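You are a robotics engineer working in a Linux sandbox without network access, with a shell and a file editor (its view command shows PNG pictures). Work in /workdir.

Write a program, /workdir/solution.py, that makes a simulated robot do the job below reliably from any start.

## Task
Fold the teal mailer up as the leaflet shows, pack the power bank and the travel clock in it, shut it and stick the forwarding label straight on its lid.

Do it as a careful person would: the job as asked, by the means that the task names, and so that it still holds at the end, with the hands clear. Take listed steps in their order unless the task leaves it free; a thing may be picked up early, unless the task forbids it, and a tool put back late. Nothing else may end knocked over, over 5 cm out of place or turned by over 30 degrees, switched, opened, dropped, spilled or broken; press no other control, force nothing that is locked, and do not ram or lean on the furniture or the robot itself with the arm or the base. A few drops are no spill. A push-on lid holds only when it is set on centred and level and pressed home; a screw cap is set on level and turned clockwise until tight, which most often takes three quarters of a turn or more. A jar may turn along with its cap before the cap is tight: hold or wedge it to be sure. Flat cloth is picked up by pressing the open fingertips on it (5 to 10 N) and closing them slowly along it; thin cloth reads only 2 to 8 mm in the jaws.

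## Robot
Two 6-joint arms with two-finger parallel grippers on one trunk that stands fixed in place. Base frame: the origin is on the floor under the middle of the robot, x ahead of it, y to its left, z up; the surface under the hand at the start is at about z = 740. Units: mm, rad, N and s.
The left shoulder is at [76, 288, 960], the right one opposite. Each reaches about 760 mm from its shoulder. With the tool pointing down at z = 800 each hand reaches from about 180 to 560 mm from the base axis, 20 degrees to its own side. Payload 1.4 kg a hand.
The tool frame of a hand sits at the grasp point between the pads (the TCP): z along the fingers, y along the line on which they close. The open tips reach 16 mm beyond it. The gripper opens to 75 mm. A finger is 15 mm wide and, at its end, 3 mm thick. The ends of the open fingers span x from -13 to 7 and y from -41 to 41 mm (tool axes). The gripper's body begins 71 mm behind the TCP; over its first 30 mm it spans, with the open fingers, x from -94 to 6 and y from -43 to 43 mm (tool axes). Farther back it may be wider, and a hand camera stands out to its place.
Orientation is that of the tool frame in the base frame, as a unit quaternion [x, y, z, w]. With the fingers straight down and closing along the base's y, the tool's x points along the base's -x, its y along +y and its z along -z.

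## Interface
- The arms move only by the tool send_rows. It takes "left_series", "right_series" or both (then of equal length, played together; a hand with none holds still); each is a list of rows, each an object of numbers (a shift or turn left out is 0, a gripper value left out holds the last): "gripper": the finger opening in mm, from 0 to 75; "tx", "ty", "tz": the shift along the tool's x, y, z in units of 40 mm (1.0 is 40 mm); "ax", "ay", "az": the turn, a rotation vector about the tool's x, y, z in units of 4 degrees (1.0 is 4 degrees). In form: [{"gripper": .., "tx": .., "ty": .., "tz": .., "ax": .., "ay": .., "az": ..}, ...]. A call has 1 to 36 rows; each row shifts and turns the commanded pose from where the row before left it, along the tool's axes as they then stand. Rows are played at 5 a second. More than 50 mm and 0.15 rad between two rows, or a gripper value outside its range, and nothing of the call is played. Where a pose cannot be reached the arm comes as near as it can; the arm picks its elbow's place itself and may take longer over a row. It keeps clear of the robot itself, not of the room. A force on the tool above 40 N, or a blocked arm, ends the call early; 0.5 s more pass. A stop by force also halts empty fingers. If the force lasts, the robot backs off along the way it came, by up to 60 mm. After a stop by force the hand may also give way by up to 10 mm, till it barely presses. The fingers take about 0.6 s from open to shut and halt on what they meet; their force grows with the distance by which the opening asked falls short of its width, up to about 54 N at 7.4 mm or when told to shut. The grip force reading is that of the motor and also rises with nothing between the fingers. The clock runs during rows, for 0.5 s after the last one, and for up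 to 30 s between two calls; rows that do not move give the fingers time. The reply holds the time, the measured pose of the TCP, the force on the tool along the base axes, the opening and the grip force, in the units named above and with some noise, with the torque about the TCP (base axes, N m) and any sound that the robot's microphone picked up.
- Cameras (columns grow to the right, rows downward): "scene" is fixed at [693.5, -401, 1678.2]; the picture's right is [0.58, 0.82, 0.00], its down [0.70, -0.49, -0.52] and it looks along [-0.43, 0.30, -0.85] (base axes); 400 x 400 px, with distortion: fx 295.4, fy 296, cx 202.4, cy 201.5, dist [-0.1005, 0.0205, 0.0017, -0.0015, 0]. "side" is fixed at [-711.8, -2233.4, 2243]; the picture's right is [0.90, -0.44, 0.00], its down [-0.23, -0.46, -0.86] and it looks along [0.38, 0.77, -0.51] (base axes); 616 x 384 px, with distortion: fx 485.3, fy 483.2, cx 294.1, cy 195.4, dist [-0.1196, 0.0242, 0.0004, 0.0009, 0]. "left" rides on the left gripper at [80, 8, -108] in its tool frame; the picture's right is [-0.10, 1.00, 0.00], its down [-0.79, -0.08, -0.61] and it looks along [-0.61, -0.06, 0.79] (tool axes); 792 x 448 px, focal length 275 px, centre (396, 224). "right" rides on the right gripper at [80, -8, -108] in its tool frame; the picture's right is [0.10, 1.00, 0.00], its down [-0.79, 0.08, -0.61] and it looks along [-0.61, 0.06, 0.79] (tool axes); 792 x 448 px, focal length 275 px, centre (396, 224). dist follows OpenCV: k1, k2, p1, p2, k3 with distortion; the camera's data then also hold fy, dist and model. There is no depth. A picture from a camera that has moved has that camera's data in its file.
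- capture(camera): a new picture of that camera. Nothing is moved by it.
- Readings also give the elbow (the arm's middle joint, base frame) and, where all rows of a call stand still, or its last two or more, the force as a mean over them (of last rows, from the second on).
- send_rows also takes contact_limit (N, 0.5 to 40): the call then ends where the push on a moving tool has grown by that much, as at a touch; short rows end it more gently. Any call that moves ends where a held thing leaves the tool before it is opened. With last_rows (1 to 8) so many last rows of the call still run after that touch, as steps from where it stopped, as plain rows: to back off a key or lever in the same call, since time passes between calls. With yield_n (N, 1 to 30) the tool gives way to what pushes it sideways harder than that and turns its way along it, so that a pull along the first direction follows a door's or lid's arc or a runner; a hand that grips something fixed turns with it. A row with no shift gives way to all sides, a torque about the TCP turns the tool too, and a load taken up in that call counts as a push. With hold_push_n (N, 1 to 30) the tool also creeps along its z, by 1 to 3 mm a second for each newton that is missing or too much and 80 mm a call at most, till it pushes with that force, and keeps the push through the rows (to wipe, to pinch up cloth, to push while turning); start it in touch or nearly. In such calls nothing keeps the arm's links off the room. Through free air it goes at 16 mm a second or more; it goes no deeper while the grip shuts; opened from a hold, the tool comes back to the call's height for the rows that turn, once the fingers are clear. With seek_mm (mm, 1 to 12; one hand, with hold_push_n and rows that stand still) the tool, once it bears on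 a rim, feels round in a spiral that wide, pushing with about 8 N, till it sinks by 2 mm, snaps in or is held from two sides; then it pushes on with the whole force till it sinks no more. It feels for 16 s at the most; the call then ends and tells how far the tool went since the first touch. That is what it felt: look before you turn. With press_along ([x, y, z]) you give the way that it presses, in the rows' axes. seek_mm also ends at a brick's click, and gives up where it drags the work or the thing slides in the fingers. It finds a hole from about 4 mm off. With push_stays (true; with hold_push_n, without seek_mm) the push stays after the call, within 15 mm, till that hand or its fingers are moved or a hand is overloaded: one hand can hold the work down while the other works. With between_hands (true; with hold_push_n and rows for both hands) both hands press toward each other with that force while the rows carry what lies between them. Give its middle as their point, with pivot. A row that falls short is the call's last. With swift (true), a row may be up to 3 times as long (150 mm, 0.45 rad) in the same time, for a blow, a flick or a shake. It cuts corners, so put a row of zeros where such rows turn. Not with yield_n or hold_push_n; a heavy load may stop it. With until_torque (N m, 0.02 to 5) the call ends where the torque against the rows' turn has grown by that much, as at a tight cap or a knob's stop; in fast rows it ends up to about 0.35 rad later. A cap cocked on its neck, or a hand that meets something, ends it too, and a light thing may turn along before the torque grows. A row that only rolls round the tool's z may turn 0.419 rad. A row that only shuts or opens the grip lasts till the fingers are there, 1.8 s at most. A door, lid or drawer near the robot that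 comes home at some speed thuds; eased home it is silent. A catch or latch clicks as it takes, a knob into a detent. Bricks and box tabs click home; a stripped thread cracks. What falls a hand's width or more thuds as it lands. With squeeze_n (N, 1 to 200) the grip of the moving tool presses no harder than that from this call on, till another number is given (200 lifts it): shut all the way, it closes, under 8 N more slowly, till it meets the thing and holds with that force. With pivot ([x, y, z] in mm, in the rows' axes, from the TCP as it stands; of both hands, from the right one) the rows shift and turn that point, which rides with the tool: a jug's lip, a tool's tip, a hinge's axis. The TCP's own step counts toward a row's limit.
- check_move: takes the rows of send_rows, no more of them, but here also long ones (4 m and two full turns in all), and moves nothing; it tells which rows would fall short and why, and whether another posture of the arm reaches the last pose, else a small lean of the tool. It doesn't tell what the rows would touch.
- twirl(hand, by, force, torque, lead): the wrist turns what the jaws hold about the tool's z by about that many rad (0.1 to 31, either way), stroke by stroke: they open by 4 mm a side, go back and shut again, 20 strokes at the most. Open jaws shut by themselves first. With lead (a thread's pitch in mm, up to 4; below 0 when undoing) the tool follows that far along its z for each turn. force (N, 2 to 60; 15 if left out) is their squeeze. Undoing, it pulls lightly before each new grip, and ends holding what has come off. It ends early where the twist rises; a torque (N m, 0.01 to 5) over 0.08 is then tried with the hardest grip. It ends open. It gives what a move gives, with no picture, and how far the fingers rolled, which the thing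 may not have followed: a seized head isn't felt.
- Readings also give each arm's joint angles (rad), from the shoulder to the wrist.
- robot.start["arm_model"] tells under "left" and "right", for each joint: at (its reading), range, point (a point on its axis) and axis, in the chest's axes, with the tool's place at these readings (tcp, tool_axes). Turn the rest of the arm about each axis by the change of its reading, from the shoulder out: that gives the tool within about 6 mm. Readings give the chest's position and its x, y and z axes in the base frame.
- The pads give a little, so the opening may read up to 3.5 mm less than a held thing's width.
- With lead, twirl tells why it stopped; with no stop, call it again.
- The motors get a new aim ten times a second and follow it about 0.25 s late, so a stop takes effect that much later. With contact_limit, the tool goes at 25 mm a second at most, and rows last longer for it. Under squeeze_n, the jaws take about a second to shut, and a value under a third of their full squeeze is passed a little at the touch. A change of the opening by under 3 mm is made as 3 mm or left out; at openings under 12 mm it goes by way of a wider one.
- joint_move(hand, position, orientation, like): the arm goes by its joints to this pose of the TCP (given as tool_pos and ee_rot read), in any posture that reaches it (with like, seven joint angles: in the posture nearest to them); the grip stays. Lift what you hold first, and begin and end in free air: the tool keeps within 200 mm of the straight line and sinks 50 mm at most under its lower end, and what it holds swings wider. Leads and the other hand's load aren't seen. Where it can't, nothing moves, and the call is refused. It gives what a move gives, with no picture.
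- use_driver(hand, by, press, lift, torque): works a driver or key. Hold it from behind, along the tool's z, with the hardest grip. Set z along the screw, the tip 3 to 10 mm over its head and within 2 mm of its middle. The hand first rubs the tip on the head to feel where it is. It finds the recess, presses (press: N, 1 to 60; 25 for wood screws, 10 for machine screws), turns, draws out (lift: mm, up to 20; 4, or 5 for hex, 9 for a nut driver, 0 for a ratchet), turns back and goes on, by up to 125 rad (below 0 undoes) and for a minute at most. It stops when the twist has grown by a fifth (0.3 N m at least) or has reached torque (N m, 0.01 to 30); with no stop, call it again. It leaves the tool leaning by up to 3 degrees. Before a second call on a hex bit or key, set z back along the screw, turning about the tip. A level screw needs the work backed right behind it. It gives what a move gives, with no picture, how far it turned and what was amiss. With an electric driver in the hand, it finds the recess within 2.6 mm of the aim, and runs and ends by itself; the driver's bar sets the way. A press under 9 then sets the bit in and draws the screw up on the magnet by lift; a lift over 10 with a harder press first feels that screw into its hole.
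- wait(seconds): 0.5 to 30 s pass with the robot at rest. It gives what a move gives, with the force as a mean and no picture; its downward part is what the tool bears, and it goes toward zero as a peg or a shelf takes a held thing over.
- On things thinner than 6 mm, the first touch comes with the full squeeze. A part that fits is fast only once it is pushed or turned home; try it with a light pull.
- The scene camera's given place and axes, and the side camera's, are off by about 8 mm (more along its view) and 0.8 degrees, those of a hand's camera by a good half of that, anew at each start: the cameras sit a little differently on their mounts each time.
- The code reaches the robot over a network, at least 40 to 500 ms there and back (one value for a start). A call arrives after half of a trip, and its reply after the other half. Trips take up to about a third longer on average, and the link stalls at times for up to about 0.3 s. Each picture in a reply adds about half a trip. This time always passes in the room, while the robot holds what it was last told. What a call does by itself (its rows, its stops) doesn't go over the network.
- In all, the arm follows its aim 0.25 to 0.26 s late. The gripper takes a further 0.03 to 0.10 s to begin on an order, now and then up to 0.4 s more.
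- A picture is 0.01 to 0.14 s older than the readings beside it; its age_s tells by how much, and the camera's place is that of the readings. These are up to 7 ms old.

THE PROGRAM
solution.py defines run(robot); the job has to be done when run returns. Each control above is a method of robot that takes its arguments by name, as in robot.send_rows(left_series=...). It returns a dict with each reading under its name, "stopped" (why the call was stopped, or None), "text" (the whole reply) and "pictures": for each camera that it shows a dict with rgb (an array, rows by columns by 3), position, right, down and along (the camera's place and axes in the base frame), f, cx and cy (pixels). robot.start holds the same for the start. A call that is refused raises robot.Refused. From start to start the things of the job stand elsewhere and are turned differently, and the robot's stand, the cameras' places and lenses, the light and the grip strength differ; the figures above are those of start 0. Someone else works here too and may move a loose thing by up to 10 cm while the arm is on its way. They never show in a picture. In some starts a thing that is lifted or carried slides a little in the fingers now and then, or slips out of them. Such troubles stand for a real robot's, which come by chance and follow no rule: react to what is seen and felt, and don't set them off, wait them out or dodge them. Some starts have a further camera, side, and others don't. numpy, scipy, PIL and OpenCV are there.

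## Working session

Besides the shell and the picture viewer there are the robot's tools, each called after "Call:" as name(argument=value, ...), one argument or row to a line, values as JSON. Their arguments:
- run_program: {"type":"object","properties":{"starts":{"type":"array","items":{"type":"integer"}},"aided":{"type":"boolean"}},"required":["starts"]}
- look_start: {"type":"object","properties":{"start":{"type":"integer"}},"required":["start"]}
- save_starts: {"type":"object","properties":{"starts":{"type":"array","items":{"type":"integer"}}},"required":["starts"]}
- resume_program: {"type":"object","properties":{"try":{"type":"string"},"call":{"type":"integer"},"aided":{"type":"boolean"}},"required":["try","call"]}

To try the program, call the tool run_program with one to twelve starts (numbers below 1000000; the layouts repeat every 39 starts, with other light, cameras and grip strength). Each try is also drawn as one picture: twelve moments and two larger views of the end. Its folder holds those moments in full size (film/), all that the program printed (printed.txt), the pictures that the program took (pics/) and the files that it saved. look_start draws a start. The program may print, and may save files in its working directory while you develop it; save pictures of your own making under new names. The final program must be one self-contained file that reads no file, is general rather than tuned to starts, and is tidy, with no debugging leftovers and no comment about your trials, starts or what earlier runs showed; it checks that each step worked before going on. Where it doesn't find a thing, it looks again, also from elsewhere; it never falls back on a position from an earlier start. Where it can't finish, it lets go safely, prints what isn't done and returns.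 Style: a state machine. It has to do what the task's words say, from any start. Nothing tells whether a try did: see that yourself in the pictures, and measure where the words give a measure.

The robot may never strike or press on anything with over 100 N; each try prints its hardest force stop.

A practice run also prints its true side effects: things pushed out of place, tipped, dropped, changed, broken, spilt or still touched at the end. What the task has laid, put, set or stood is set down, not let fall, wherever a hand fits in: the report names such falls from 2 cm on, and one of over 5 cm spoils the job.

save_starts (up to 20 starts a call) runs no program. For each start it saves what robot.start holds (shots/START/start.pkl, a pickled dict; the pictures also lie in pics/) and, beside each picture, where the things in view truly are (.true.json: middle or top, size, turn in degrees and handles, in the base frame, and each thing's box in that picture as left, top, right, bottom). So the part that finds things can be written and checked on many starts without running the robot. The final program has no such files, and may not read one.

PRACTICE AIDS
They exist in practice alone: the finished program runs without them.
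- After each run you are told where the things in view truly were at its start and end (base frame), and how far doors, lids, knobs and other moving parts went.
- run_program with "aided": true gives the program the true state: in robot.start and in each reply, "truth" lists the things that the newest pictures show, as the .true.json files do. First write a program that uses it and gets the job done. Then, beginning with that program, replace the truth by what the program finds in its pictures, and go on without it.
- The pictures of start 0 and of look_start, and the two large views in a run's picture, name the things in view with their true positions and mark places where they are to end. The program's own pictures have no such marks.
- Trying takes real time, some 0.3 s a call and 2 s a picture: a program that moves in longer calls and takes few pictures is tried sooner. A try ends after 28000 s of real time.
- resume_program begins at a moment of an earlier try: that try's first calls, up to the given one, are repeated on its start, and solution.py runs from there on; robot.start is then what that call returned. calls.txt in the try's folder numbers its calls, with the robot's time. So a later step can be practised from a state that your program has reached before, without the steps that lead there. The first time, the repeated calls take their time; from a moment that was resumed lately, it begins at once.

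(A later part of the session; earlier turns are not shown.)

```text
truly, parts that move: teal mailer left outer wall turns from 90 (shut) to 0 (open) degrees: -0 at the start, -8.9 to 90.4 on the way, 89.6 at the end; teal mailer left back ear turns from 90 (shut) to 0 (open) degrees: 0 at the start, -13.2 to 161.9 on the way, 89.5 at the end; teal mailer left wall top turns from 90 (shut) to 0 (open) degrees: 0 at the start, -0.1 to 97.9 on the way, 82.4 at the end; teal mailer back wall turns from 90 (shut) to 0 (open) degrees: -0 at the start, -4.3 to 148.3 on the way, 91 at the end; teal mailer left inner wall turns from 90 (shut) to 0 (open) degrees: 0 at the start, 0 to 110.6 on the way, 96.9 at the end; teal mailer right front ear turns from 90 (shut) to 0 (open) degrees: -0 at the start, -53 to 172 on the way, 89.5 at the end; teal mailer left front ear turns from 90 (shut) to 0 (open) degrees: -0 at the start, -53 to 166.4 on the way, 89.5 at the end; teal mailer left lid wing turns from 90 (shut) to 0 (open) degrees: 0 at the start, -7.8 to 167.8 on the way, 90.4 at the end

start 167: the program ran to its end; ended at 1694 s after 794 calls; force stops 0; side effects: none; picture: runs/127_start167/film.png
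truly, at the start (base frame, mm): teal mailer middle [364.0, -42.0, 741.0], turned -17.0 degrees; power bank middle [398.0, -447.0, 748.0], turned -84.0 degrees; teal mailer inside top [365.0, -38.0, 743.0], turned -17.0 degrees; travel clock middle [387.0, -299.0, 749.0], turned 105.0 degrees; forwarding label middle [273.0, 384.0, 815.0], turned -94.0 degrees; teal mailer left back ear middle [284.0, 73.0, 741.0], turned to 0.0 degrees (shut 90.0, open 0.0); teal mailer left outer wall middle [249.0, -8.0, 741.0], turned to -0.0 degrees (shut 90.0, open 0.0); teal mailer left wall top middle [216.0, 2.0, 741.0], turned to -0.0 degrees (shut 90.0, open 0.0); teal mailer left inner wall middle [183.0, 12.0, 741.0], turned to -0.0 degrees (shut 90.0, open 0.0); teal mailer left lid wing middle [318.0, 154.0, 741.0], turned to 0.0 degrees (shut 90.0, open 0.0); teal mailer back wall middle [389.0, 42.0, 741.0], turned to -0.0 degrees (shut 90.0, open 0.0); teal mailer lid middle [414.0, 125.0, 741.0], turned to 0.0 degrees (shut 90.0, open 0.0); teal mailer left front ear middle [234.0, -93.0, 741.0], turned to -0.0 degrees (shut 90.0, open 0.0); teal mailer front wall middle [339.0, -126.0, 741.0], turned to 0.0 degrees (shut 90.0, open 0.0); teal mailer tuck flap middle [438.0, 204.0, 741.0], turned to 0.0 degrees (shut 90.0, open 0.0); teal mailer right front ear middle [444.0, -157.0, 741.0], turned to -0.0 degrees (shut 90.0, open 0.0)
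truly, at the end (base frame, mm): teal mailer middle [436.0, 14.0, 741.0], turned -129.0 degrees; power bank middle [460.0, 30.0, 751.0], turned -129.0 degrees; teal mailer inside top [440.0, 11.0, 743.0], turned -129.0 degrees; travel clock middle [422.0, -18.0, 752.0], turned 52.0 degrees; forwarding label middle [421.0, 5.0, 804.0], turned -130.0 degrees; label feeder middle [320.0, 381.0, 777.0], turned -94.0 degrees; teal mailer right wall top middle [383.0, -53.0, 805.0], turned to 84.2 degrees (shut 90.0, open 0.0); teal mailer right back ear middle [407.0, -72.0, 771.0], turned to 89.5 degrees (shut 90.0, open 0.0); teal mailer right outer wall middle [381.0, -55.0, 773.0], turned to 89.6 degrees (shut 90.0, open 0.0); teal mailer right inner wall middle [385.0, -50.0, 774.0], turned to 95.1 degrees (shut 90.0, open 0.0); teal mailer right lid wing middle [389.0, -47.0, 779.0], turned to 90.8 degrees (shut 90.0, open 0.0); teal mailer right front ear middle [358.0, -33.0, 772.0], turned to 89.5 degrees (shut 90.0, open 0.0); teal mailer front wall middle [392.0, 49.0, 773.0], turned to 89.4 degrees (shut 90.0, open 0.0); teal mailer tuck flap middle [395.0, 47.0, 772.0], turned to 88.1 degrees (shut 90.0, open 0.0); teal mailer left front ear middle [465.0, 100.0, 772.0], turned to 89.5 degrees (shut 90.0, open 0.0); teal mailer left wall top middle [490.0, 80.0, 805.0], turned to 85.6 degrees (shut 90.0, open 0.0)
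truly, parts that move: teal mailer left back ear turns from 90 (shut) to 0 (open) degrees: 0 at the start, -14.5 to 157.5 on the way, 89.5 at the end; teal mailer left outer wall turns from 90 (shut) to 0 (open) degrees: -0 at the start, -0 to 90.4 on the way, 89.6 at the end; teal mailer left wall top turns from 90 (shut) to 0 (open) degrees: -0 at the start, -0.1 to 98.6 on the way, 85.6 at the end; teal mailer left inner wall turns from 90 (shut) to 0 (open) degrees: -0 at the start, -0 to 111.1 on the way, 93.8 at the end; teal mailer left lid wing turns from 90 (shut) to 0 (open) degrees: 0 at the start, 0 to 166.9 on the way, 89.6 at the end; teal mailer back wall turns from 90 (shut) to 0 (open) degrees: -0 at the start, -4.3 to 148.7 on the way, 90.9 at the end; teal mailer lid turns from 90 (shut) to 0 (open) degrees: 0 at the start, -27.8 to 91.5 on the way, 91.5 at the end; teal mailer left front ear turns from 90 (shut) to 0 (open) degrees: -0 at the start, -50.9 to 167.5 on the way, 89.5 at the end

start 155: the program ran to its end; ended at 1904 s after 920 calls; force stops 0; side effects: none; picture: runs/127_start155/film.png
truly, at the start (base frame, mm): teal mailer middle [387.0, 95.0, 741.0], turned -94.0 degrees; power bank middle [583.0, -214.0, 748.0], turned 152.0 degrees; teal mailer inside top [391.0, 95.0, 743.0], turned -94.0 degrees; travel clock middle [637.0, -88.0, 749.0], turned -104.0 degrees; forwarding label middle [617.0, 310.0, 815.0], turned -62.0 degrees; teal mailer left outer wall middle [394.0, 215.0, 741.0], turned to -0.0 degrees (shut 90.0, open 0.0); teal mailer left front ear middle [307.0, 210.0, 741.0], turned to -0.0 degrees (shut 90.0, open 0.0); teal mailer left wall top middle [396.0, 250.0, 741.0],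 turned to 0.0 degrees (shut 90.0, open 0.0); teal mailer front wall middle [299.0, 101.0, 741.0], turned to 0.0 degrees (shut 90.0, open 0.0); teal mailer left inner wall middle [399.0, 284.0, 741.0], turned to 0.0 degrees (shut 90.0, open 0.0); teal mailer right inner wall middle [375.0, -94.0, 741.0], turned to 0.0 degrees (shut 90.0, open 0.0); teal mailer left back ear middle [480.0, 200.0, 741.0], turned to 0.0 degrees (shut 90.0, open 0.0); teal mailer right wall top middle [377.0, -59.0, 741.0], turned to -0.0 degrees (shut 90.0, open 0.0); teal mailer back wall middle [475.0, 90.0, 741.0], turned to -0.0 degrees (shut 90.0, open 0.0); teal mailer right front ear middle [293.0, -9.0, 741.0], turned to -0.0 degrees (shut 90.0, open 0.0); teal mailer right outer wall middle [379.0, -25.0, 741.0], turned to -0.0 degrees (shut 90.0, open 0.0)
truly, at the end (base frame, mm): teal mailer middle [439.0, -13.0, 741.0], turned -128.0 degrees; power bank middle [461.0, 11.0, 751.0], turned 51.0 degrees; teal mailer inside top [442.0, -15.0, 743.0], turned -128.0 degrees; travel clock middle [425.0, -43.0, 752.0], turned -129.0 degrees; forwarding label middle [423.0, -14.0, 803.0], turned -125.0 degrees; teal mailer right wall top middle [386.0, -80.0, 805.0], turned to 86.0 degrees (shut 90.0, open 0.0); teal mailer right outer wall middle [384.0, -83.0, 773.0], turned to 89.6 degrees (shut 90.0, open 0.0); teal mailer right back ear middle [411.0, -99.0, 771.0], turned to 89.5 degrees (shut 90.0, open 0.0); teal mailer right inner wall middle [389.0, -77.0, 774.0], turned to 93.3 degrees (shut 90.0, open 0.0); teal mailer right lid wing middle [392.0, -74.0, 779.0], turned to 89.7 degrees (shut 90.0, open 0.0); teal mailer right front ear middle [361.0, -60.0, 772.0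], turned to 89.5 degrees (shut 90.0, open 0.0); teal mailer lid middle [439.0, -13.0, 802.0], turned to 91.4 degrees (shut 90.0, open 0.0); teal mailer back wall middle [483.0, -47.0, 773.0], turned to 91.0 degrees (shut 90.0, open 0.0); teal mailer left front ear middle [466.0, 74.0, 772.0], turned to 89.5 degrees (shut 90.0, open 0.0); teal mailer front wall middle [394.0, 22.0, 773.0], turned to 89.4 degrees (shut 90.0, open 0.0); teal mailer tuck flap middle [396.0, 20.0, 772.0], turned to 88.2 degrees (shut 90.0, open 0.0)
truly, parts that move: teal mailer left outer wall turns from 90 (shut) to 0 (open) degrees: -0 at the start, -3.9 to 90.4 on the way, 89.6 at the end; teal mailer left front ear turns from 90 (shut) to 0 (open) degrees: -0 at the start, -38.8 to 172 on the way, 89.5 at the end; teal mailer left wall top turns from 90 (shut) to 0 (open) degrees: 0 at the start, -0.1 to 98.4 on the way, 83.1 at the end; teal mailer front wall turns from 90 (shut) to 0 (open) degrees: 0 at the start, 0 to 151 on the way, 89.4 at the end; teal mailer left inner wall turns from 90 (shut) to 0 (open) degrees: 0 at the start, 0 to 111.3 on the way, 96.2 at the end; teal mailer right inner wall turns from 90 (shut) to 0 (open) degrees: 0 at the start, -0.1 to 110.4 on the way, 93.3 at the end; teal mailer left back ear turns from 90 (shut) to 0 (open) degrees: 0 at the start, -29.5 to 164.1 on the way, 89.5 at the end; teal mailer right wall top turns from 90 (shut) to 0 (open) degrees: -0 at the start, -0.1 to 99.7 on the way, 86 at the end

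start 147: the program ran to its end; ended at 1800 s after 823 calls; force stops 0; side effects: none; picture: runs/127_start147/film.png
truly, at the start (base frame, mm): teal mailer middle [427.0, -73.0, 741.0], turned -93.0 degrees; power bank middle [673.0, -256.0, 748.0], turned 63.0 degrees; teal mailer inside top [431.0, -73.0, 743.0], turned -93.0 degrees; travel clock middle [545.0, -278.0, 749.0], turned -41.0 degrees; forwarding label middle [448.0, 387.0, 815.0], turned -103.0 degrees; teal mailer left front ear middle [346.0, 41.0, 741.0], turned to -0.0 degrees (shut 90.0, open 0.0); teal mailer left inner wall middle [437.0, 116.0, 741.0], turned to 0.0 degrees (shut 90.0, open 0.0); teal mailer left wall top middle [435.0, 82.0, 741.0], turned to -0.0 degrees (shut 90.0, open 0.0); teal mailer left outer wall middle [433.0, 47.0, 741.0], turned to -0.0 degrees (shut 90.0, open 0.0); teal mailer front wall middle [340.0, -69.0, 741.0], turned to 0.0 degrees (shut 90.0, open 0.0); teal mailer left back ear middle [519.0, 33.0, 741.0], turned to 0.0 degrees (shut 90.0, open 0.0); teal mailer right inner wall middle [418.0, -262.0, 741.0], turned to 0.0 degrees (shut 90.0, open 0.0); teal mailer back wall middle [515.0, -77.0, 741.0], turned to -0.0 degrees (shut 90.0, open 0.0); label feeder middle [495.0, 376.0, 777.0], turned -103.0 degrees; teal mailer right front ear middle [335.0, -178.0, 741.0], turned to -0.0 degrees (shut 90.0, open 0.0); teal mailer right wall top middle [420.0, -228.0, 741.0], turned to -0.0 degrees (shut 90.0, open 0.0)
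truly, at the end (base frame, mm): teal mailer middle [425.0, -1.0, 741.0], turned -131.0 degrees; power bank middle [453.0, 17.0, 751.0], turned 46.0 degrees; teal mailer inside top [429.0, -3.0, 743.0], turned -131.0 degrees; travel clock middle [413.0, -32.0, 752.0], turned -130.0 degrees; forwarding label middle [410.0, -13.0, 804.0], turned -129.0 degrees; label feeder middle [495.0, 376.0, 777.0], turned -103.0 degrees; teal mailer right wall top middle [370.0, -65.0, 805.0], turned to 83.1 degrees (shut 90.0, open 0.0); teal mailer right back ear middle [393.0, -85.0, 771.0], turned to 89.5 degrees (shut 90.0, open 0.0); teal mailer right outer wall middle [368.0, -68.0, 773.0], turned to 89.6 degrees (shut 90.0, open 0.0); teal mailer right inner wall middle [372.0, -62.0, 774.0], turned to 96.2 degrees (shut 90.0, open 0.0); teal mailer right lid wing middle [376.0, -60.0, 779.0], turned to 89.1 degrees (shut 90.0, open 0.0); teal mailer right front ear middle [346.0, -44.0, 772.0], turned to 89.5 degrees (shut 90.0, open 0.0); teal mailer front wall middle [382.0, 36.0, 773.0], turned to 89.4 degrees (shut 90.0, open 0.0); teal mailer left front ear middle [457.0, 84.0, 772.0], turned to 89.5 degrees (shut 90.0, open 0.0); teal mailer tuck flap middle [385.0, 34.0, 772.0], turned to 88.1 degrees (shut 90.0, open 0.0); teal mailer left wall top middle [481.0, 64.0, 805.0], turned to 84.2 degrees (shut 90.0, open 0.0)
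truly, parts that move: teal mailer left front ear turns from 90 (shut) to 0 (open) degrees: -0 at the start, -49.1 to 164.7 on the way, 89.5 at the end; teal mailer left inner wall turns from 90 (shut) to 0 (open) degrees: 0 at the start, 0 to 104.1 on the way, 95.1 at the end; teal mailer left wall top turns from 90 (shut) to 0 (open) degrees: -0 at the start, -0.1 to 99.3 on the way, 84.2 at the end; teal mailer left outer wall turns from 90 (shut) to 0 (open) degrees: -0 at the start, -0.3 to 90.4 on the way, 89.6 at the end; teal mailer front wall turns from 90 (shut) to 0 (open) degrees: 0 at the start, 0 to 153.8 on the way, 89.4 at the end; teal mailer left back ear turns from 90 (shut) to 0 (open) degrees: 0 at the start, -27.8 to 164.9 on the way, 89.5 at the end; teal mailer right inner wall turns from 90 (shut) to 0 (open) degrees: 0 at the start, -0.1 to 109.8 on the way, 96.2 at the end; teal mailer back wall turns from 90 (shut) to 0 (open) degrees: -0 at the start, -3.2 to 148.2 on the way, 91 at the end

start 142: the program ran to its end; ended at 1808 s after 803 calls; force stops 0; side effects: none; picture: runs/127_start142/film.png
truly, at the start (base frame, mm): teal mailer middle [466.0, 130.0, 741.0], turned -158.0 degrees; power bank middle [556.0, -201.0, 748.0], turned 54.0 degrees; teal mailer inside top [467.0, 127.0, 743.0], turned -158.0 degrees; travel clock middle [391.0, -182.0, 749.0], turned 66.0 degrees; forwarding label middle [511.0, 358.0, 815.0], turned -93.0 degrees; teal mailer right front ear middle [331.0, 170.0, 741.0], turned to -0.0 degrees (shut 90.0, open 0.0); teal mailer front wall middle [433.0, 212.0, 741.0], turned to 0.0 degrees (shut 90.0, open 0.0); teal mailer right outer wall middle [354.0, 86.0,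 741.0], turned to -0.0 degrees (shut 90.0, open 0.0); teal mailer right wall top middle [322.0, 73.0, 741.0], turned to 0.0 degrees (shut 90.0, open 0.0); teal mailer right inner wall middle [290.0, 60.0, 741.0], turned to 0.0 degrees (shut 90.0, open 0.0); teal mailer right lid wing middle [437.0, -69.0, 741.0], turned to 0.0 degrees (shut 90.0, open 0.0); teal mailer right back ear middle [396.0, 9.0, 741.0], turned to 0.0 degrees (shut 90.0, open 0.0); teal mailer left front ear middle [536.0, 252.0, 741.0], turned to -0.0 degrees (shut 90.0, open 0.0); teal mailer back wall middle [498.0, 48.0, 741.0], turned to -0.0 degrees (shut 90.0, open 0.0); label feeder middle [559.0, 355.0, 777.0], turned -93.0 degrees; teal mailer left outer wall middle [577.0, 175.0, 741.0], turned to -0.0 degrees (shut 90.0, open 0.0)
truly, at the end (base frame, mm): teal mailer middle [441.0, 27.0, 741.0], turned -129.0 degrees; power bank middle [462.0, 52.0, 751.0], turned 50.0 degrees; teal mailer inside top [444.0, 24.0, 743.0], turned -129.0 degrees; travel clock middle [425.0, -3.0, 752.0], turned 52.0 degrees; forwarding label middle [426.0, 15.0, 804.0], turned -128.0 degrees; teal mailer right wall top middle [388.0, -40.0, 805.0], turned to 84.8 degrees (shut 90.0, open 0.0); teal mailer right back ear middle [412.0, -59.0, 771.0], turned to 89.5 degrees (shut 90.0, open 0.0); teal mailer right outer wall middle [385.0, -42.0, 773.0], turned to 89.6 degrees (shut 90.0, open 0.0); teal mailer right inner wall middle [390.0, -37.0, 774.0], turned to 94.5 degrees (shut 90.0, open 0.0); teal mailer right lid wing middle [394.0, -34.0, 779.0], turned to 89.8 degrees (shut 90.0, open 0.0); teal mailer right front ear middle [363.0, -20.0, 772.0], turned to 89.5 degrees (shut 90.0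, open 0.0); label feeder middle [559.0, 355.0, 777.0], turned -93.0 degrees; teal mailer front wall middle [397.0, 62.0, 773.0], turned to 89.4 degrees (shut 90.0, open 0.0); teal mailer tuck flap middle [399.0, 60.0, 772.0], turned to 88.2 degrees (shut 90.0, open 0.0); teal mailer left front ear middle [470.0, 113.0, 772.0], turned to 89.5 degrees (shut 90.0, open 0.0); teal mailer left wall top middle [494.0, 93.0, 805.0], turned to 79.1 degrees (shut 90.0, open 0.0)
truly, parts that move: teal mailer right front ear turns from 90 (shut) to 0 (open) degrees: -0 at the start, -43.4 to 171.6 on the way, 89.5 at the end; teal mailer front wall turns from 90 (shut) to 0 (open) degrees: 0 at the start, 0 to 152.2 on the way, 89.4 at the end; teal mailer right outer wall turns from 90 (shut) to 0 (open) degrees: -0 at the start, -0.1 to 90.4 on the way, 89.6 at the end; teal mailer right wall top turns from 90 (shut) to 0 (open) degrees: 0 at the start, -0.1 to 98.7 on the way, 84.8 at the end; teal mailer right inner wall turns from 90 (shut) to 0 (open) degrees: 0 at the start, 0 to 111.2 on the way, 94.5 at the end; teal mailer right lid wing turns from 90 (shut) to 0 (open) degrees: 0 at the start, 0 to 167.1 on the way, 89.8 at the end; teal mailer right back ear turns from 90 (shut) to 0 (open) degrees: 0 at the start, -27.8 to 153.2 on the way, 89.5 at the end; teal mailer left front ear turns from 90 (shut) to 0 (open) degrees: -0 at the start, -43.3 to 166.1 on the way, 89.5 at the end

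start 164: the program ran to its end; ended at 1830 s after 830 calls; force stops 0; side effects: none; picture: runs/127_start164/film.png
truly, at the start (base frame, mm): teal mailer middle [458.0, 80.0, 741.0], turned 45.0 degrees; power bank middle [518.0, -213.0, 748.0], turned 36.0 degrees; teal mailer inside top [455.0, 83.0, 743.0], turned 45.0 degrees; travel clock middle [386.0, -248.0, 749.0], turned -105.0 degrees; forwarding label middle [404.0, 456.0, 815.0], turned -69.0 degrees; teal mailer lid middle [334.0, 203.0, 741.0], turned to 0.0 degrees (shut 90.0, open 0.0); teal mailer left inner wall middle [326.0, -54.0, 741.0], turned to 0.0 degrees (shut 90.0, open 0.0); teal mailer left wall top middle [350.0, -30.0, 741.0], turned to 0.0 degrees (shut 90.0, open 0.0); teal mailer back wall middle [396.0, 142.0, 741.0], turned to -0.0 degrees (shut 90.0, open 0.0); teal mailer left outer wall middle [374.0, -5.0, 741.0], turned to -0.0 degrees (shut 90.0, open 0.0); teal mailer left lid wing middle [263.0, 132.0, 741.0], turned to 0.0 degrees (shut 90.0, open 0.0); teal mailer tuck flap middle [275.0, 261.0, 741.0], turned to 0.0 degrees (shut 90.0, open 0.0); teal mailer right lid wing middle [404.0, 274.0, 741.0], turned to 0.0 degrees (shut 90.0, open 0.0); teal mailer left back ear middle [319.0, 63.0, 741.0], turned to 0.0 degrees (shut 90.0, open 0.0); teal mailer left front ear middle [443.0, -59.0, 741.0], turned to -0.0 degrees (shut 90.0, open 0.0); teal mailer right back ear middle [474.0, 219.0, 741.0], turned to -0.0 degrees (shut 90.0, open 0.0)
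truly, at the end (base frame, mm): teal mailer middle [424.0, 7.0, 741.0], turned -130.0 degrees; power bank middle [447.0, 24.0, 751.0], turned 48.0 degrees; teal mailer inside top [427.0, 4.0, 743.0], turned -130.0 degrees; travel clock middle [410.0, -26.0, 752.0], turned -129.0 degrees; forwarding label middle [406.0, -6.0, 804.0], turned -129.0 degrees; label feeder middle [447.0, 473.0, 777.0], turned -70.0 degrees; teal mailer right wall top middle [369.0, -58.0, 805.0], turned to 82.5 degrees (shut 90.0, open 0.0); teal mailer right back ear middle [392.0, -78.0, 771.0], turned to 89.5 degrees (shut 90.0, open 0.0); teal mailer right outer wall middle [367.0, -61.0, 773.0], turned to 89.6 degrees (shut 90.0, open 0.0); teal mailer right inner wall middle [371.0, -55.0, 774.0], turned to 96.8 degrees (shut 90.0, open 0.0); teal mailer right lid wing middle [375.0, -52.0, 779.0], turned to 90.9 degrees (shut 90.0, open 0.0); teal mailer right front ear middle [345.0, -38.0, 772.0], turned to 89.5 degrees (shut 90.0, open 0.0); teal mailer front wall middle [381.0, 44.0, 773.0], turned to 89.4 degrees (shut 90.0, open 0.0); teal mailer tuck flap middle [383.0, 42.0, 772.0], turned to 88.2 degrees (shut 90.0, open 0.0); teal mailer left front ear middle [455.0, 92.0, 772.0], turned to 89.5 degrees (shut 90.0, open 0.0); teal mailer left wall top middle [479.0, 72.0, 805.0], turned to 83.7 degrees (shut 90.0, open 0.0)
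truly, parts that move: teal mailer lid turns from 90 (shut) to 0 (open) degrees: 0 at the start, -26.2 to 91.4 on the way, 91.4 at the end; teal mailer left inner wall turns from 90 (shut) to 0 (open) degrees: 0 at the start, 0 to 110.5 on the way, 95.6 at the end; teal mailer left wall top turns from 90 (shut) to 0 (open) degrees: 0 at the start, -0.2 to 98.1 on the way, 83.7 at the end; teal mailer back wall turns from 90 (shut) to 0 (open) degrees: -0 at the start, -2.2 to 148.4 on the way, 91 at the end; teal mailer left outer wall turns from 90 (shut) to 0 (open) degrees: -0 at the start, -0.1 to 90.4 on the way, 89.6 at the end; teal mailer left lid wing turns from 90 (shut) to 0 (open) degrees: 0 at the start, 0 to 169.1 on the way, 90.8 at the end; teal mailer tuck flap turns from 90 (shut) to 0 (open) degrees: 0 at the start, 0 to 127.6 on the way, 88.2 at the end; teal mailer right lid wing turns from 90 (shut) to 0 (open) degrees: 0 at the start, 0 to 168.1 on the way, 90.9 at the end

start 158: the program ran to its end; ended at 1948 s after 834 calls; force stops 0; side effects: none; picture: runs/127_start158/film.png
truly, at the start (base frame, mm): teal mailer middle [462.0, 54.0, 741.0], turned -120.0 degrees; power bank middle [536.0, -214.0, 748.0], turned -172.0 degrees; teal mailer inside top [465.0, 51.0, 743.0], turned -120.0 degrees; travel clock middle [294.0, -224.0, 749.0], turned 139.0 degrees; forwarding label middle [518.0, 338.0, 815.0], turned -56.0 degrees; teal mailer right inner wall middle [367.0, -110.0, 741.0], turned to 0.0 degrees (shut 90.0, open 0.0); teal mailer right wall top middle [384.0, -80.0, 741.0], turned to -0.0 degrees (shut 90.0, open 0.0); teal mailer front wall middle [386.0, 98.0, 741.0], turned to 0.0 degrees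 (shut 90.0, open 0.0); teal mailer right outer wall middle [401.0, -50.0, 741.0], turned to -0.0 degrees (shut 90.0, open 0.0); teal mailer right front ear middle [332.0, 2.0, 741.0], turned to -0.0 degrees (shut 90.0, open 0.0); teal mailer left front ear middle [442.0, 192.0, 741.0], turned to -0.0 degrees (shut 90.0, open 0.0); teal mailer right back ear middle [481.0, -85.0, 741.0], turned to -0.0 degrees (shut 90.0, open 0.0); teal mailer left outer wall middle [522.0, 157.0, 741.0], turned to -0.0 degrees (shut 90.0, open 0.0); teal mailer left wall top middle [540.0, 187.0, 741.0], turned to -0.0 degrees (shut 90.0, open 0.0); teal mailer right lid wing middle [562.0, -121.0, 741.0], turned to 0.0 degrees (shut 90.0, open 0.0); teal mailer back wall middle [538.0, 9.0, 741.0], turned to -0.0 degrees (shut 90.0, open 0.0)
truly, at the end (base frame, mm): teal mailer middle [424.0, 6.0, 741.0], turned -130.0 degrees; power bank middle [452.0, 30.0, 751.0], turned 48.0 degrees; teal mailer inside top [427.0, 3.0, 743.0], turned -130.0 degrees; travel clock middle [410.0, -19.0, 752.0], turned 50.0 degrees; forwarding label middle [411.0, -2.0, 804.0], turned -133.0 degrees; teal mailer right wall top middle [369.0, -59.0, 805.0], turned to 82.7 degrees (shut 90.0, open 0.0); teal mailer right back ear middle [393.0, -79.0, 771.0], turned to 89.5 degrees (shut 90.0, open 0.0); teal mailer right outer wall middle [367.0, -62.0, 773.0], turned to 89.6 degrees (shut 90.0, open 0.0); teal mailer right inner wall middle [372.0, -56.0, 774.0], turned to 96.6 degrees (shut 90.0, open 0.0); teal mailer right lid wing middle [376.0, -53.0, 779.0], turned to 91.2 degrees (shut 90.0, open 0.0); teal mailer right front ear middle [345.0, -39.0, 772.0], turned to 89.5 degrees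 (shut 90.0, open 0.0); label feeder middle [554.0, 362.0, 777.0], turned -57.0 degrees; teal mailer front wall middle [381.0, 43.0, 773.0], turned to 89.4 degrees (shut 90.0, open 0.0); teal mailer left front ear middle [455.0, 91.0, 772.0], turned to 89.5 degrees (shut 90.0, open 0.0); teal mailer tuck flap middle [383.0, 41.0, 772.0], turned to 88.2 degrees (shut 90.0, open 0.0); teal mailer left wall top middle [479.0, 71.0, 805.0], turned to 82.9 degrees (shut 90.0, open 0.0)
truly, parts that move: teal mailer right inner wall turns from 90 (shut) to 0 (open) degrees: 0 at the start, -0.1 to 110.4 on the way, 96.6 at the end; teal mailer right wall top turns from 90 (shut) to 0 (open) degrees: -0 at the start, -0.1 to 99.6 on the way, 82.7 at the end; teal mailer front wall turns from 90 (shut) to 0 (open) degrees: 0 at the start, 0 to 153.8 on the way, 89.4 at the end; teal mailer right outer wall turns from 90 (shut) to 0 (open) degrees: -0 at the start, -0 to 90.4 on the way, 89.6 at the end; teal mailer right front ear turns from 90 (shut) to 0 (open) degrees: -0 at the start, -49.1 to 172 on the way, 89.5 at the end; teal mailer left front ear turns from 90 (shut) to 0 (open) degrees: -0 at the start, -49 to 165.6 on the way, 89.5 at the end; teal mailer right back ear turns from 90 (shut) to 0 (open) degrees: -0 at the start, -27.8 to 155.5 on the way, 89.5 at the end; teal mailer left outer wall turns from 90 (shut) to 0 (open) degrees: -0 at the start, -0 to 90.4 on the way, 89.6 at the end

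start 130: the program ran to its end; ended at 1696 s after 809 calls; force stops 0; side effects: none; picture: runs/127_start130/film.png
truly, at the start (base frame, mm): teal mailer middle [319.0, 43.0, 741.0], turned -98.0 degrees; power bank middle [480.0, -292.0, 748.0], turned -128.0 degrees; teal mailer inside top [323.0, 43.0, 743.0], turned -98.0 degrees; travel clock middle [643.0, -163.0, 749.0], turned 102.0 degrees; forwarding label middle [335.0, 374.0, 815.0], turned -62.0 degrees; teal mailer left outer wall middle [335.0, 162.0, 741.0], turned to -0.0 degrees (shut 90.0, open 0.0); teal mailer left front ear middle [248.0, 164.0, 741.0], turned to -0.0 degrees (shut 90.0, open 0.0); teal mailer left wall top middle [340.0, 197.0, 741.0], turned to -0.0 degrees (shut 90.0, open 0.0); teal mailer front wall middle [232.0, 55.0, 741.0], turned to 0.0 degrees (shut 90.0, open 0.0); teal mailer right inner wall middle [294.0, -144.0, 741.0], turned to 0.0 degrees (shut 90.0, open 0.0); teal mailer left inner wall middle [344.0, 230.0, 741.0], turned to 0.0 degrees (shut 90.0, open 0.0); teal mailer right wall top middle [298.0, -110.0, 741.0], turned to -0.0 degrees (shut 90.0, open 0.0); teal mailer left back ear middle [420.0, 140.0, 741.0], turned to 0.0 degrees (shut 90.0, open 0.0); teal mailer right outer wall middle [303.0, -76.0, 741.0], turned to -0.0 degrees (shut 90.0, open 0.0); teal mailer back wall middle [406.0, 31.0, 741.0], turned to -0.0 degrees (shut 90.0, open 0.0); teal mailer right back ear middle [390.0, -78.0, 741.0], turned to -0.0 degrees (shut 90.0, open 0.0)
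truly, at the end (base frame, mm): teal mailer middle [428.0, 9.0, 741.0], turned -131.0 degrees; power bank middle [454.0, 30.0, 751.0], turned -131.0 degrees; teal mailer inside top [431.0, 7.0, 743.0], turned -131.0 degrees; travel clock middle [413.0, -22.0, 752.0], turned 50.0 degrees; forwarding label middle [414.0, -1.0, 804.0], turned -131.0 degrees; label feeder middle [374.0, 394.0, 777.0], turned -62.0 degrees; teal mailer right wall top middle [372.0, -55.0, 805.0], turned to 82.2 degrees (shut 90.0, open 0.0); teal mailer right back ear middle [396.0, -75.0, 771.0], turned to 89.5 degrees (shut 90.0, open 0.0); teal mailer right outer wall middle [370.0, -57.0, 773.0], turned to 89.6 degrees (shut 90.0, open 0.0); teal mailer right inner wall middle [375.0, -52.0, 774.0], turned to 97.1 degrees (shut 90.0, open 0.0); teal mailer right lid wing middle [379.0, -49.0, 779.0], turned to 90.7 degrees (shut 90.0, open 0.0); teal mailer right front ear middle [348.0, -34.0, 772.0], turned to 89.5 degrees (shut 90.0, open 0.0); teal mailer front wall middle [385.0, 47.0, 773.0], turned to 89.4 degrees (shut 90.0, open 0.0); teal mailer tuck flap middle [388.0, 45.0, 772.0], turned to 88.2 degrees (shut 90.0, open 0.0); teal mailer left front ear middle [460.0, 94.0, 772.0], turned to 89.5 degrees (shut 90.0, open 0.0); teal mailer left wall top middle [484.0, 73.0, 805.0], turned to 82.2 degrees (shut 90.0, open 0.0)
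truly, parts that move: teal mailer left outer wall turns from 90 (shut) to 0 (open) degrees: -0 at the start, -0 to 90.4 on the way, 89.6 at the end; teal mailer left front ear turns from 90 (shut) to 0 (open) degrees: -0 at the start, -54.1 to 164.6 on the way, 89.5 at the end; teal mailer left wall top turns from 90 (shut) to 0 (open) degrees: -0 at the start, -0.2 to 99.3 on the way, 82.2 at the end; teal mailer front wall turns from 90 (shut) to 0 (open) degrees: 0 at the start, 0 to 155.2 on the way, 89.4 at the end; teal mailer right inner wall turns from 90 (shut) to 0 (open) degrees: 0 at the start, -0.1 to 111 on the way, 97.1 at the end; teal mailer left inner wall turns from 90 (shut) to 0 (open) degrees: 0 at the start, 0 to 110.3 on the way, 97.1 at the end; teal mailer right wall top turns from 90 (shut) to 0 (open) degrees: -0 at the start, -0.2 to 99.5 on the way, 82.2 at the end; teal mailer left back ear turns from 90 (shut) to 0 (open) degrees: 0 at the start, -28.3 to 172 on the way, 89.5 at the end

start 137: the program ran to its end; ended at 1883 s after 863 calls; force stops 1, the hardest at 40 N; side effects: none; picture: runs/127_start137/film.png
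truly, at the start (base frame, mm): teal mailer middle [416.0, 50.0, 741.0], turned -107.0 degrees; power bank middle [567.0, -238.0, 748.0], turned 3.0 degrees; teal mailer inside top [420.0, 49.0, 743.0], turned -107.0 degrees; travel clock middle [681.0, -166.0, 749.0], turned -28.0 degrees; forwarding label middle [613.0, 314.0, 815.0], turned -115.0 degrees; teal mailer left front ear middle [366.0, 181.0, 741.0], turned to -0.0 degrees (shut 90.0, open 0.0); teal mailer left outer wall middle [452.0, 165.0, 741.0], turned to -0.0 degrees (shut 90.0, open 0.0); teal mailer front wall middle [333.0, 76.0, 741.0], turned to 0.0 degrees (shut 90.0, open 0.0); teal mailer left wall top middle [462.0, 198.0, 741.0], turned to -0.0 degrees (shut 90.0, open 0.0); teal mailer left inner wall middle [472.0, 231.0, 741.0], turned to 0.0 degrees (shut 90.0, open 0.0); teal mailer left back ear middle [532.0, 130.0, 741.0], turned to 0.0 degrees (shut 90.0, open 0.0); teal mailer back wall middle [501.0, 24.0, 741.0], turned to -0.0 degrees (shut 90.0, open 0.0); teal mailer right front ear middle [301.0, -29.0, 741.0], turned to -0.0 degrees (shut 90.0, open 0.0); teal mailer right outer wall middle [381.0, -64.0, 741.0], turned to -0.0 degrees (shut 90.0, open 0.0); teal mailer left lid wing middle [613.0, 95.0, 741.0], turned to 0.0 degrees (shut 90.0, open 0.0); teal mailer right wall top middle [371.0, -98.0, 741.0], turned to -0.0 degrees (shut 90.0, open 0.0)
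truly, at the end (base frame, mm): teal mailer middle [437.0, 8.0, 741.0], turned -132.0 degrees; power bank middle [462.0, 22.0, 751.0], turned 46.0 degrees; teal mailer inside top [440.0, 5.0, 743.0], turned -132.0 degrees; travel clock middle [423.0, -28.0, 752.0], turned -131.0 degrees; forwarding label middle [423.0, -8.0, 804.0], turned -133.0 degrees; teal mailer right wall top middle [380.0, -55.0, 805.0], turned to 81.1 degrees (shut 90.0, open 0.0); teal mailer right back ear middle [403.0, -76.0, 771.0], turned to 89.5 degrees (shut 90.0, open 0.0); teal mailer right outer wall middle [377.0, -58.0, 773.0], turned to 89.6 degrees (shut 90.0, open 0.0); teal mailer right inner wall middle [382.0, -52.0, 775.0], turned to 98.2 degrees (shut 90.0, open 0.0); teal mailer right lid wing middle [386.0, -50.0, 779.0], turned to 89.1 degrees (shut 90.0, open 0.0); teal mailer right front ear middle [356.0, -34.0, 772.0], turned to 89.5 degrees (shut 90.0, open 0.0); teal mailer front wall middle [395.0, 46.0, 773.0], turned to 89.4 degrees (shut 90.0, open 0.0); teal mailer tuck flap middle [397.0, 44.0, 772.0], turned to 88.2 degrees (shut 90.0, open 0.0); teal mailer left front ear middle [470.0, 93.0, 772.0], turned to 89.5 degrees (shut 90.0, open 0.0); teal mailer left wall top middle [494.0, 71.0, 805.0], turned to 83.2 degrees (shut 90.0, open 0.0); teal mailer left lid wing middle [489.0, 64.0, 779.0], turned to 90.6 degrees (shut 90.0, open 0.0)
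truly, parts that move: teal mailer left front ear turns from 90 (shut) to 0 (open) degrees: -0 at the start, -50.6 to 169.5 on the way, 89.5 at the end; teal mailer left outer wall turns from 90 (shut) to 0 (open) degrees: -0 at the start, -0 to 90.4 on the way, 89.6 at the end; teal mailer front wall turns from 90 (shut) to 0 (open) degrees: 0 at the start, -0.1 to 154.2 on the way, 89.4 at the end; teal mailer left wall top turns from 90 (shut) to 0 (open) degrees: -0 at the start, -0.2 to 98.1 on the way, 83.2 at the end; teal mailer left inner wall turns from 90 (shut) to 0 (open) degrees: 0 at the start, 0 to 111.6 on the way, 96.1 at the end; teal mailer left back ear turns from 90 (shut) to 0 (open) degrees: 0 at the start, -27.8 to 163.1 on the way, 89.5 at the end; teal mailer back wall turns from 90 (shut) to 0 (open) degrees: -0 at the start, -4.8 to 148 on the way, 91 at the end; teal mailer right front ear turns from 90 (shut) to 0 (open) degrees: -0 at the start, -50.7 to 165.9 on the way, 89.5 at the end

start 161: the program ran to its end; ended at 1686 s after 775 calls; force stops 0; side effects: none; picture: runs/127_start161/film.png
truly, at the start (base frame, mm): teal mailer middle [384.0, 2.0, 741.0], turned -111.0 degrees; power bank middle [559.0, -241.0, 748.0], turned -22.0 degrees; teal mailer inside top [388.0, 1.0, 743.0], turned -111.0 degrees; travel clock middle [378.0, -275.0, 749.0], turned 93.0 degrees; forwarding label middle [374.0, 431.0, 815.0], turned -105.0 degrees; teal mailer front wall middle [303.0, 34.0, 741.0], turned to 0.0 degrees (shut 90.0, open 0.0); teal mailer left front ear middle [343.0, 136.0, 741.0], turned to -0.0 degrees (shut 90.0, open 0.0); teal mailer right front ear middle [264.0, -69.0, 741.0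], turned to -0.0 degrees (shut 90.0, open 0.0); teal mailer left outer wall middle [428.0, 114.0, 741.0], turned to -0.0 degrees (shut 90.0, open 0.0); teal mailer left wall top middle [440.0, 147.0, 741.0], turned to 0.0 degrees (shut 90.0, open 0.0); teal mailer right outer wall middle [341.0, -110.0, 741.0], turned to -0.0 degrees (shut 90.0, open 0.0); teal mailer left inner wall middle [453.0, 179.0, 741.0], turned to 0.0 degrees (shut 90.0, open 0.0); teal mailer right wall top middle [328.0, -142.0, 741.0], turned to 0.0 degrees (shut 90.0, open 0.0); teal mailer back wall middle [467.0, -30.0, 741.0], turned to -0.0 degrees (shut 90.0, open 0.0); teal mailer left back ear middle [505.0, 74.0, 741.0], turned to 0.0 degrees (shut 90.0, open 0.0); teal mailer right inner wall middle [316.0, -174.0, 741.0], turned to 0.0 degrees (shut 90.0, open 0.0)
truly, at the end (base frame, mm): teal mailer middle [416.0, 12.0, 741.0], turned -129.0 degrees; power bank middle [443.0, 32.0, 751.0], turned -131.0 degrees; teal mailer inside top [420.0, 10.0, 743.0], turned -129.0 degrees; travel clock middle [402.0, -16.0, 752.0], turned 52.0 degrees; forwarding label middle [402.0, 3.0, 804.0], turned -126.0 degrees; label feeder middle [415.0, 418.0, 777.0], turned -102.0 degrees; teal mailer right wall top middle [363.0, -54.0, 805.0], turned to 81.9 degrees (shut 90.0, open 0.0); teal mailer right back ear middle [388.0, -73.0, 771.0], turned to 89.5 degrees (shut 90.0, open 0.0); teal mailer right outer wall middle [361.0, -57.0, 773.0], turned to 89.6 degrees (shut 90.0, open 0.0); teal mailer right inner wall middle [366.0, -51.0, 774.0], turned to 97.3 degrees (shut 90.0, open 0.0); teal mailer right lid wing middle [370.0, -48.0, 779.0], turned to 91.6 degrees (shut 90.0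, open 0.0); teal mailer right front ear middle [338.0, -34.0, 772.0], turned to 89.5 degrees (shut 90.0, open 0.0); teal mailer front wall middle [372.0, 48.0, 773.0], turned to 89.4 degrees (shut 90.0, open 0.0); teal mailer left front ear middle [445.0, 99.0, 772.0], turned to 89.5 degrees (shut 90.0, open 0.0); teal mailer tuck flap middle [374.0, 46.0, 772.0], turned to 88.2 degrees (shut 90.0, open 0.0); teal mailer left wall top middle [470.0, 79.0, 805.0], turned to 83.1 degrees (shut 90.0, open 0.0)
truly, parts that move: teal mailer front wall turns from 90 (shut) to 0 (open) degrees: 0 at the start, 0 to 155.5 on the way, 89.4 at the end; teal mailer left front ear turns from 90 (shut) to 0 (open) degrees: -0 at the start, -55.1 to 166.6 on the way, 89.5 at the end; teal mailer right front ear turns from 90 (shut) to 0 (open) degrees: -0 at the start, -55.1 to 172 on the way, 89.5 at the end; teal mailer left outer wall turns from 90 (shut) to 0 (open) degrees: -0 at the start, -0.3 to 90.4 on the way, 89.6 at the end; teal mailer left wall top turns from 90 (shut) to 0 (open) degrees: 0 at the start, 0 to 98.6 on the way, 83.1 at the end; teal mailer right outer wall turns from 90 (shut) to 0 (open) degrees: -0 at the start, -0.1 to 90.4 on the way, 89.6 at the end; teal mailer left inner wall turns from 90 (shut) to 0 (open) degrees: 0 at the start, 0 to 108.6 on the way, 96.2 at the end; teal mailer right wall top turns from 90 (shut) to 0 (open) degrees: 0 at the start, -0.2 to 98.2 on the way, 81.9 at the end
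```

```bash
cd /workdir; for d in runs/127_start*; do echo "## $d"; grep -E "XX|!!" $d/dev.txt | grep -v "click" | cut -c1-170; grep "  label" $d/dev.txt | tail -1 | cut -c1-100; done
```

```text
## runs/127_start130
   !! 488 stopped in row 6 (right hand): the held thing left the tool; the commanded pose is now the measured one
495 XX the power bank is not in the fingers pack:2826 set_down:2767 check_load:2764
   !! 691 stopped in row 3 (right hand): the held thing left the tool; the commanded pose is now the measured one
   !! 693 stopped in row 3 (right hand): the held thing left the tool; the commanded pose is now the measured one
   !! 695 stopped in row 3 (right hand): the held thing left the tool; the commanded pose is now the measured one
   !! 702 stopped in row 2 (right hand): the held thing left the tool; the commanded pose is now the measured one
808   label [ 5.5 -0.1] 0.1 true [16.7 -4.  63. ] 0.0
## runs/127_start135
   !! 182 right hand out of reach, approached as far as the arm can: row 1 (row 1: the arm can't take that pose from this posture; short by 0.0 mm and 0.07 rad)
827 XX the forwarding label was not found peel_label:2913 seek:2500
878 XX the label is not to be seen in the fingers lay_label:2954
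959   label [ 5.7 -3.6] 0.4 true [13.7 -6.6 63. ] 0.0
## runs/127_start136
   !! 749 stopped in row 4 (right hand): the held thing left the tool; the commanded pose is now the measured one
856   label [2.8 0.2] -1.9 true [17.5 -4.2 63. ] -2.0
## runs/127_start137
   !! 225 stopped in row 5 (left hand): the force on the tool passed its limit at 40 N (the readings are from after the stop); the commanded pose is now the mea
225 XX a move ended early: stopped in row 5 (left hand): the force on the tool passed its limit at 40 N (the readings are from after the stop); the commanded pose is now 
   !! 548 stopped in row 6 (right hand): the held thing left the tool; the commanded pose is now the measured one
555 XX the power bank is not in the fingers pack:2826 set_down:2767 check_load:2764
862   label [2.9 4.2] -0.8 true [21.3  0.3 63. ] -1.0
## runs/127_start142
802   label [5.6 0.4] 0.8 true [18.8 -4.1 63. ] 1.0
## runs/127_start143
   !! 231 right hand out of reach, approached as far as the arm can: row 1 (row 1: the arm can't take that pose from this posture; short by 0.0 mm and 0.07 rad)
   !! 682 stopped in row 4 (right hand): the held thing left the tool; the commanded pose is now the measured one
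791   label [ 3.5 -4. ] -0.8 true [14.8 -1.7 63. ] 0.0
## runs/127_start147
   !! 114 left hand out of reach, approached as far as the arm can: row 1 (row 1: the arm can't take that pose from this posture; short by 0.0 mm and 0.052 rad)
822   label [6.  3.6] 1.8 true [18.9 -3.4 63. ] 2.0
## runs/127_start155
847 XX the label is not to be seen in the fingers lay_label:2954
919   label [11.3 -2.8] 3.1 true [ 10.6 -12.   62. ] 3.0
## runs/127_start158
833   label [ 6.5 -2.7] -2.3 true [14.5 -4.8 63. ] -3.0
## runs/127_start161
705 XX the label is not to be seen in the fingers lay_label:2954
774   label [ 5.3 -0.1] 2.9 true [15.8 -5.2 63. ] 3.0
## runs/127_start164
829   label [6.5 3.6] 1.2 true [21.5 -5.4 63. ] 1.0
## runs/127_start167
793   label [ 6.6 -3.4] -1.6 true [16.4 -6.  63. ] -1.0
```

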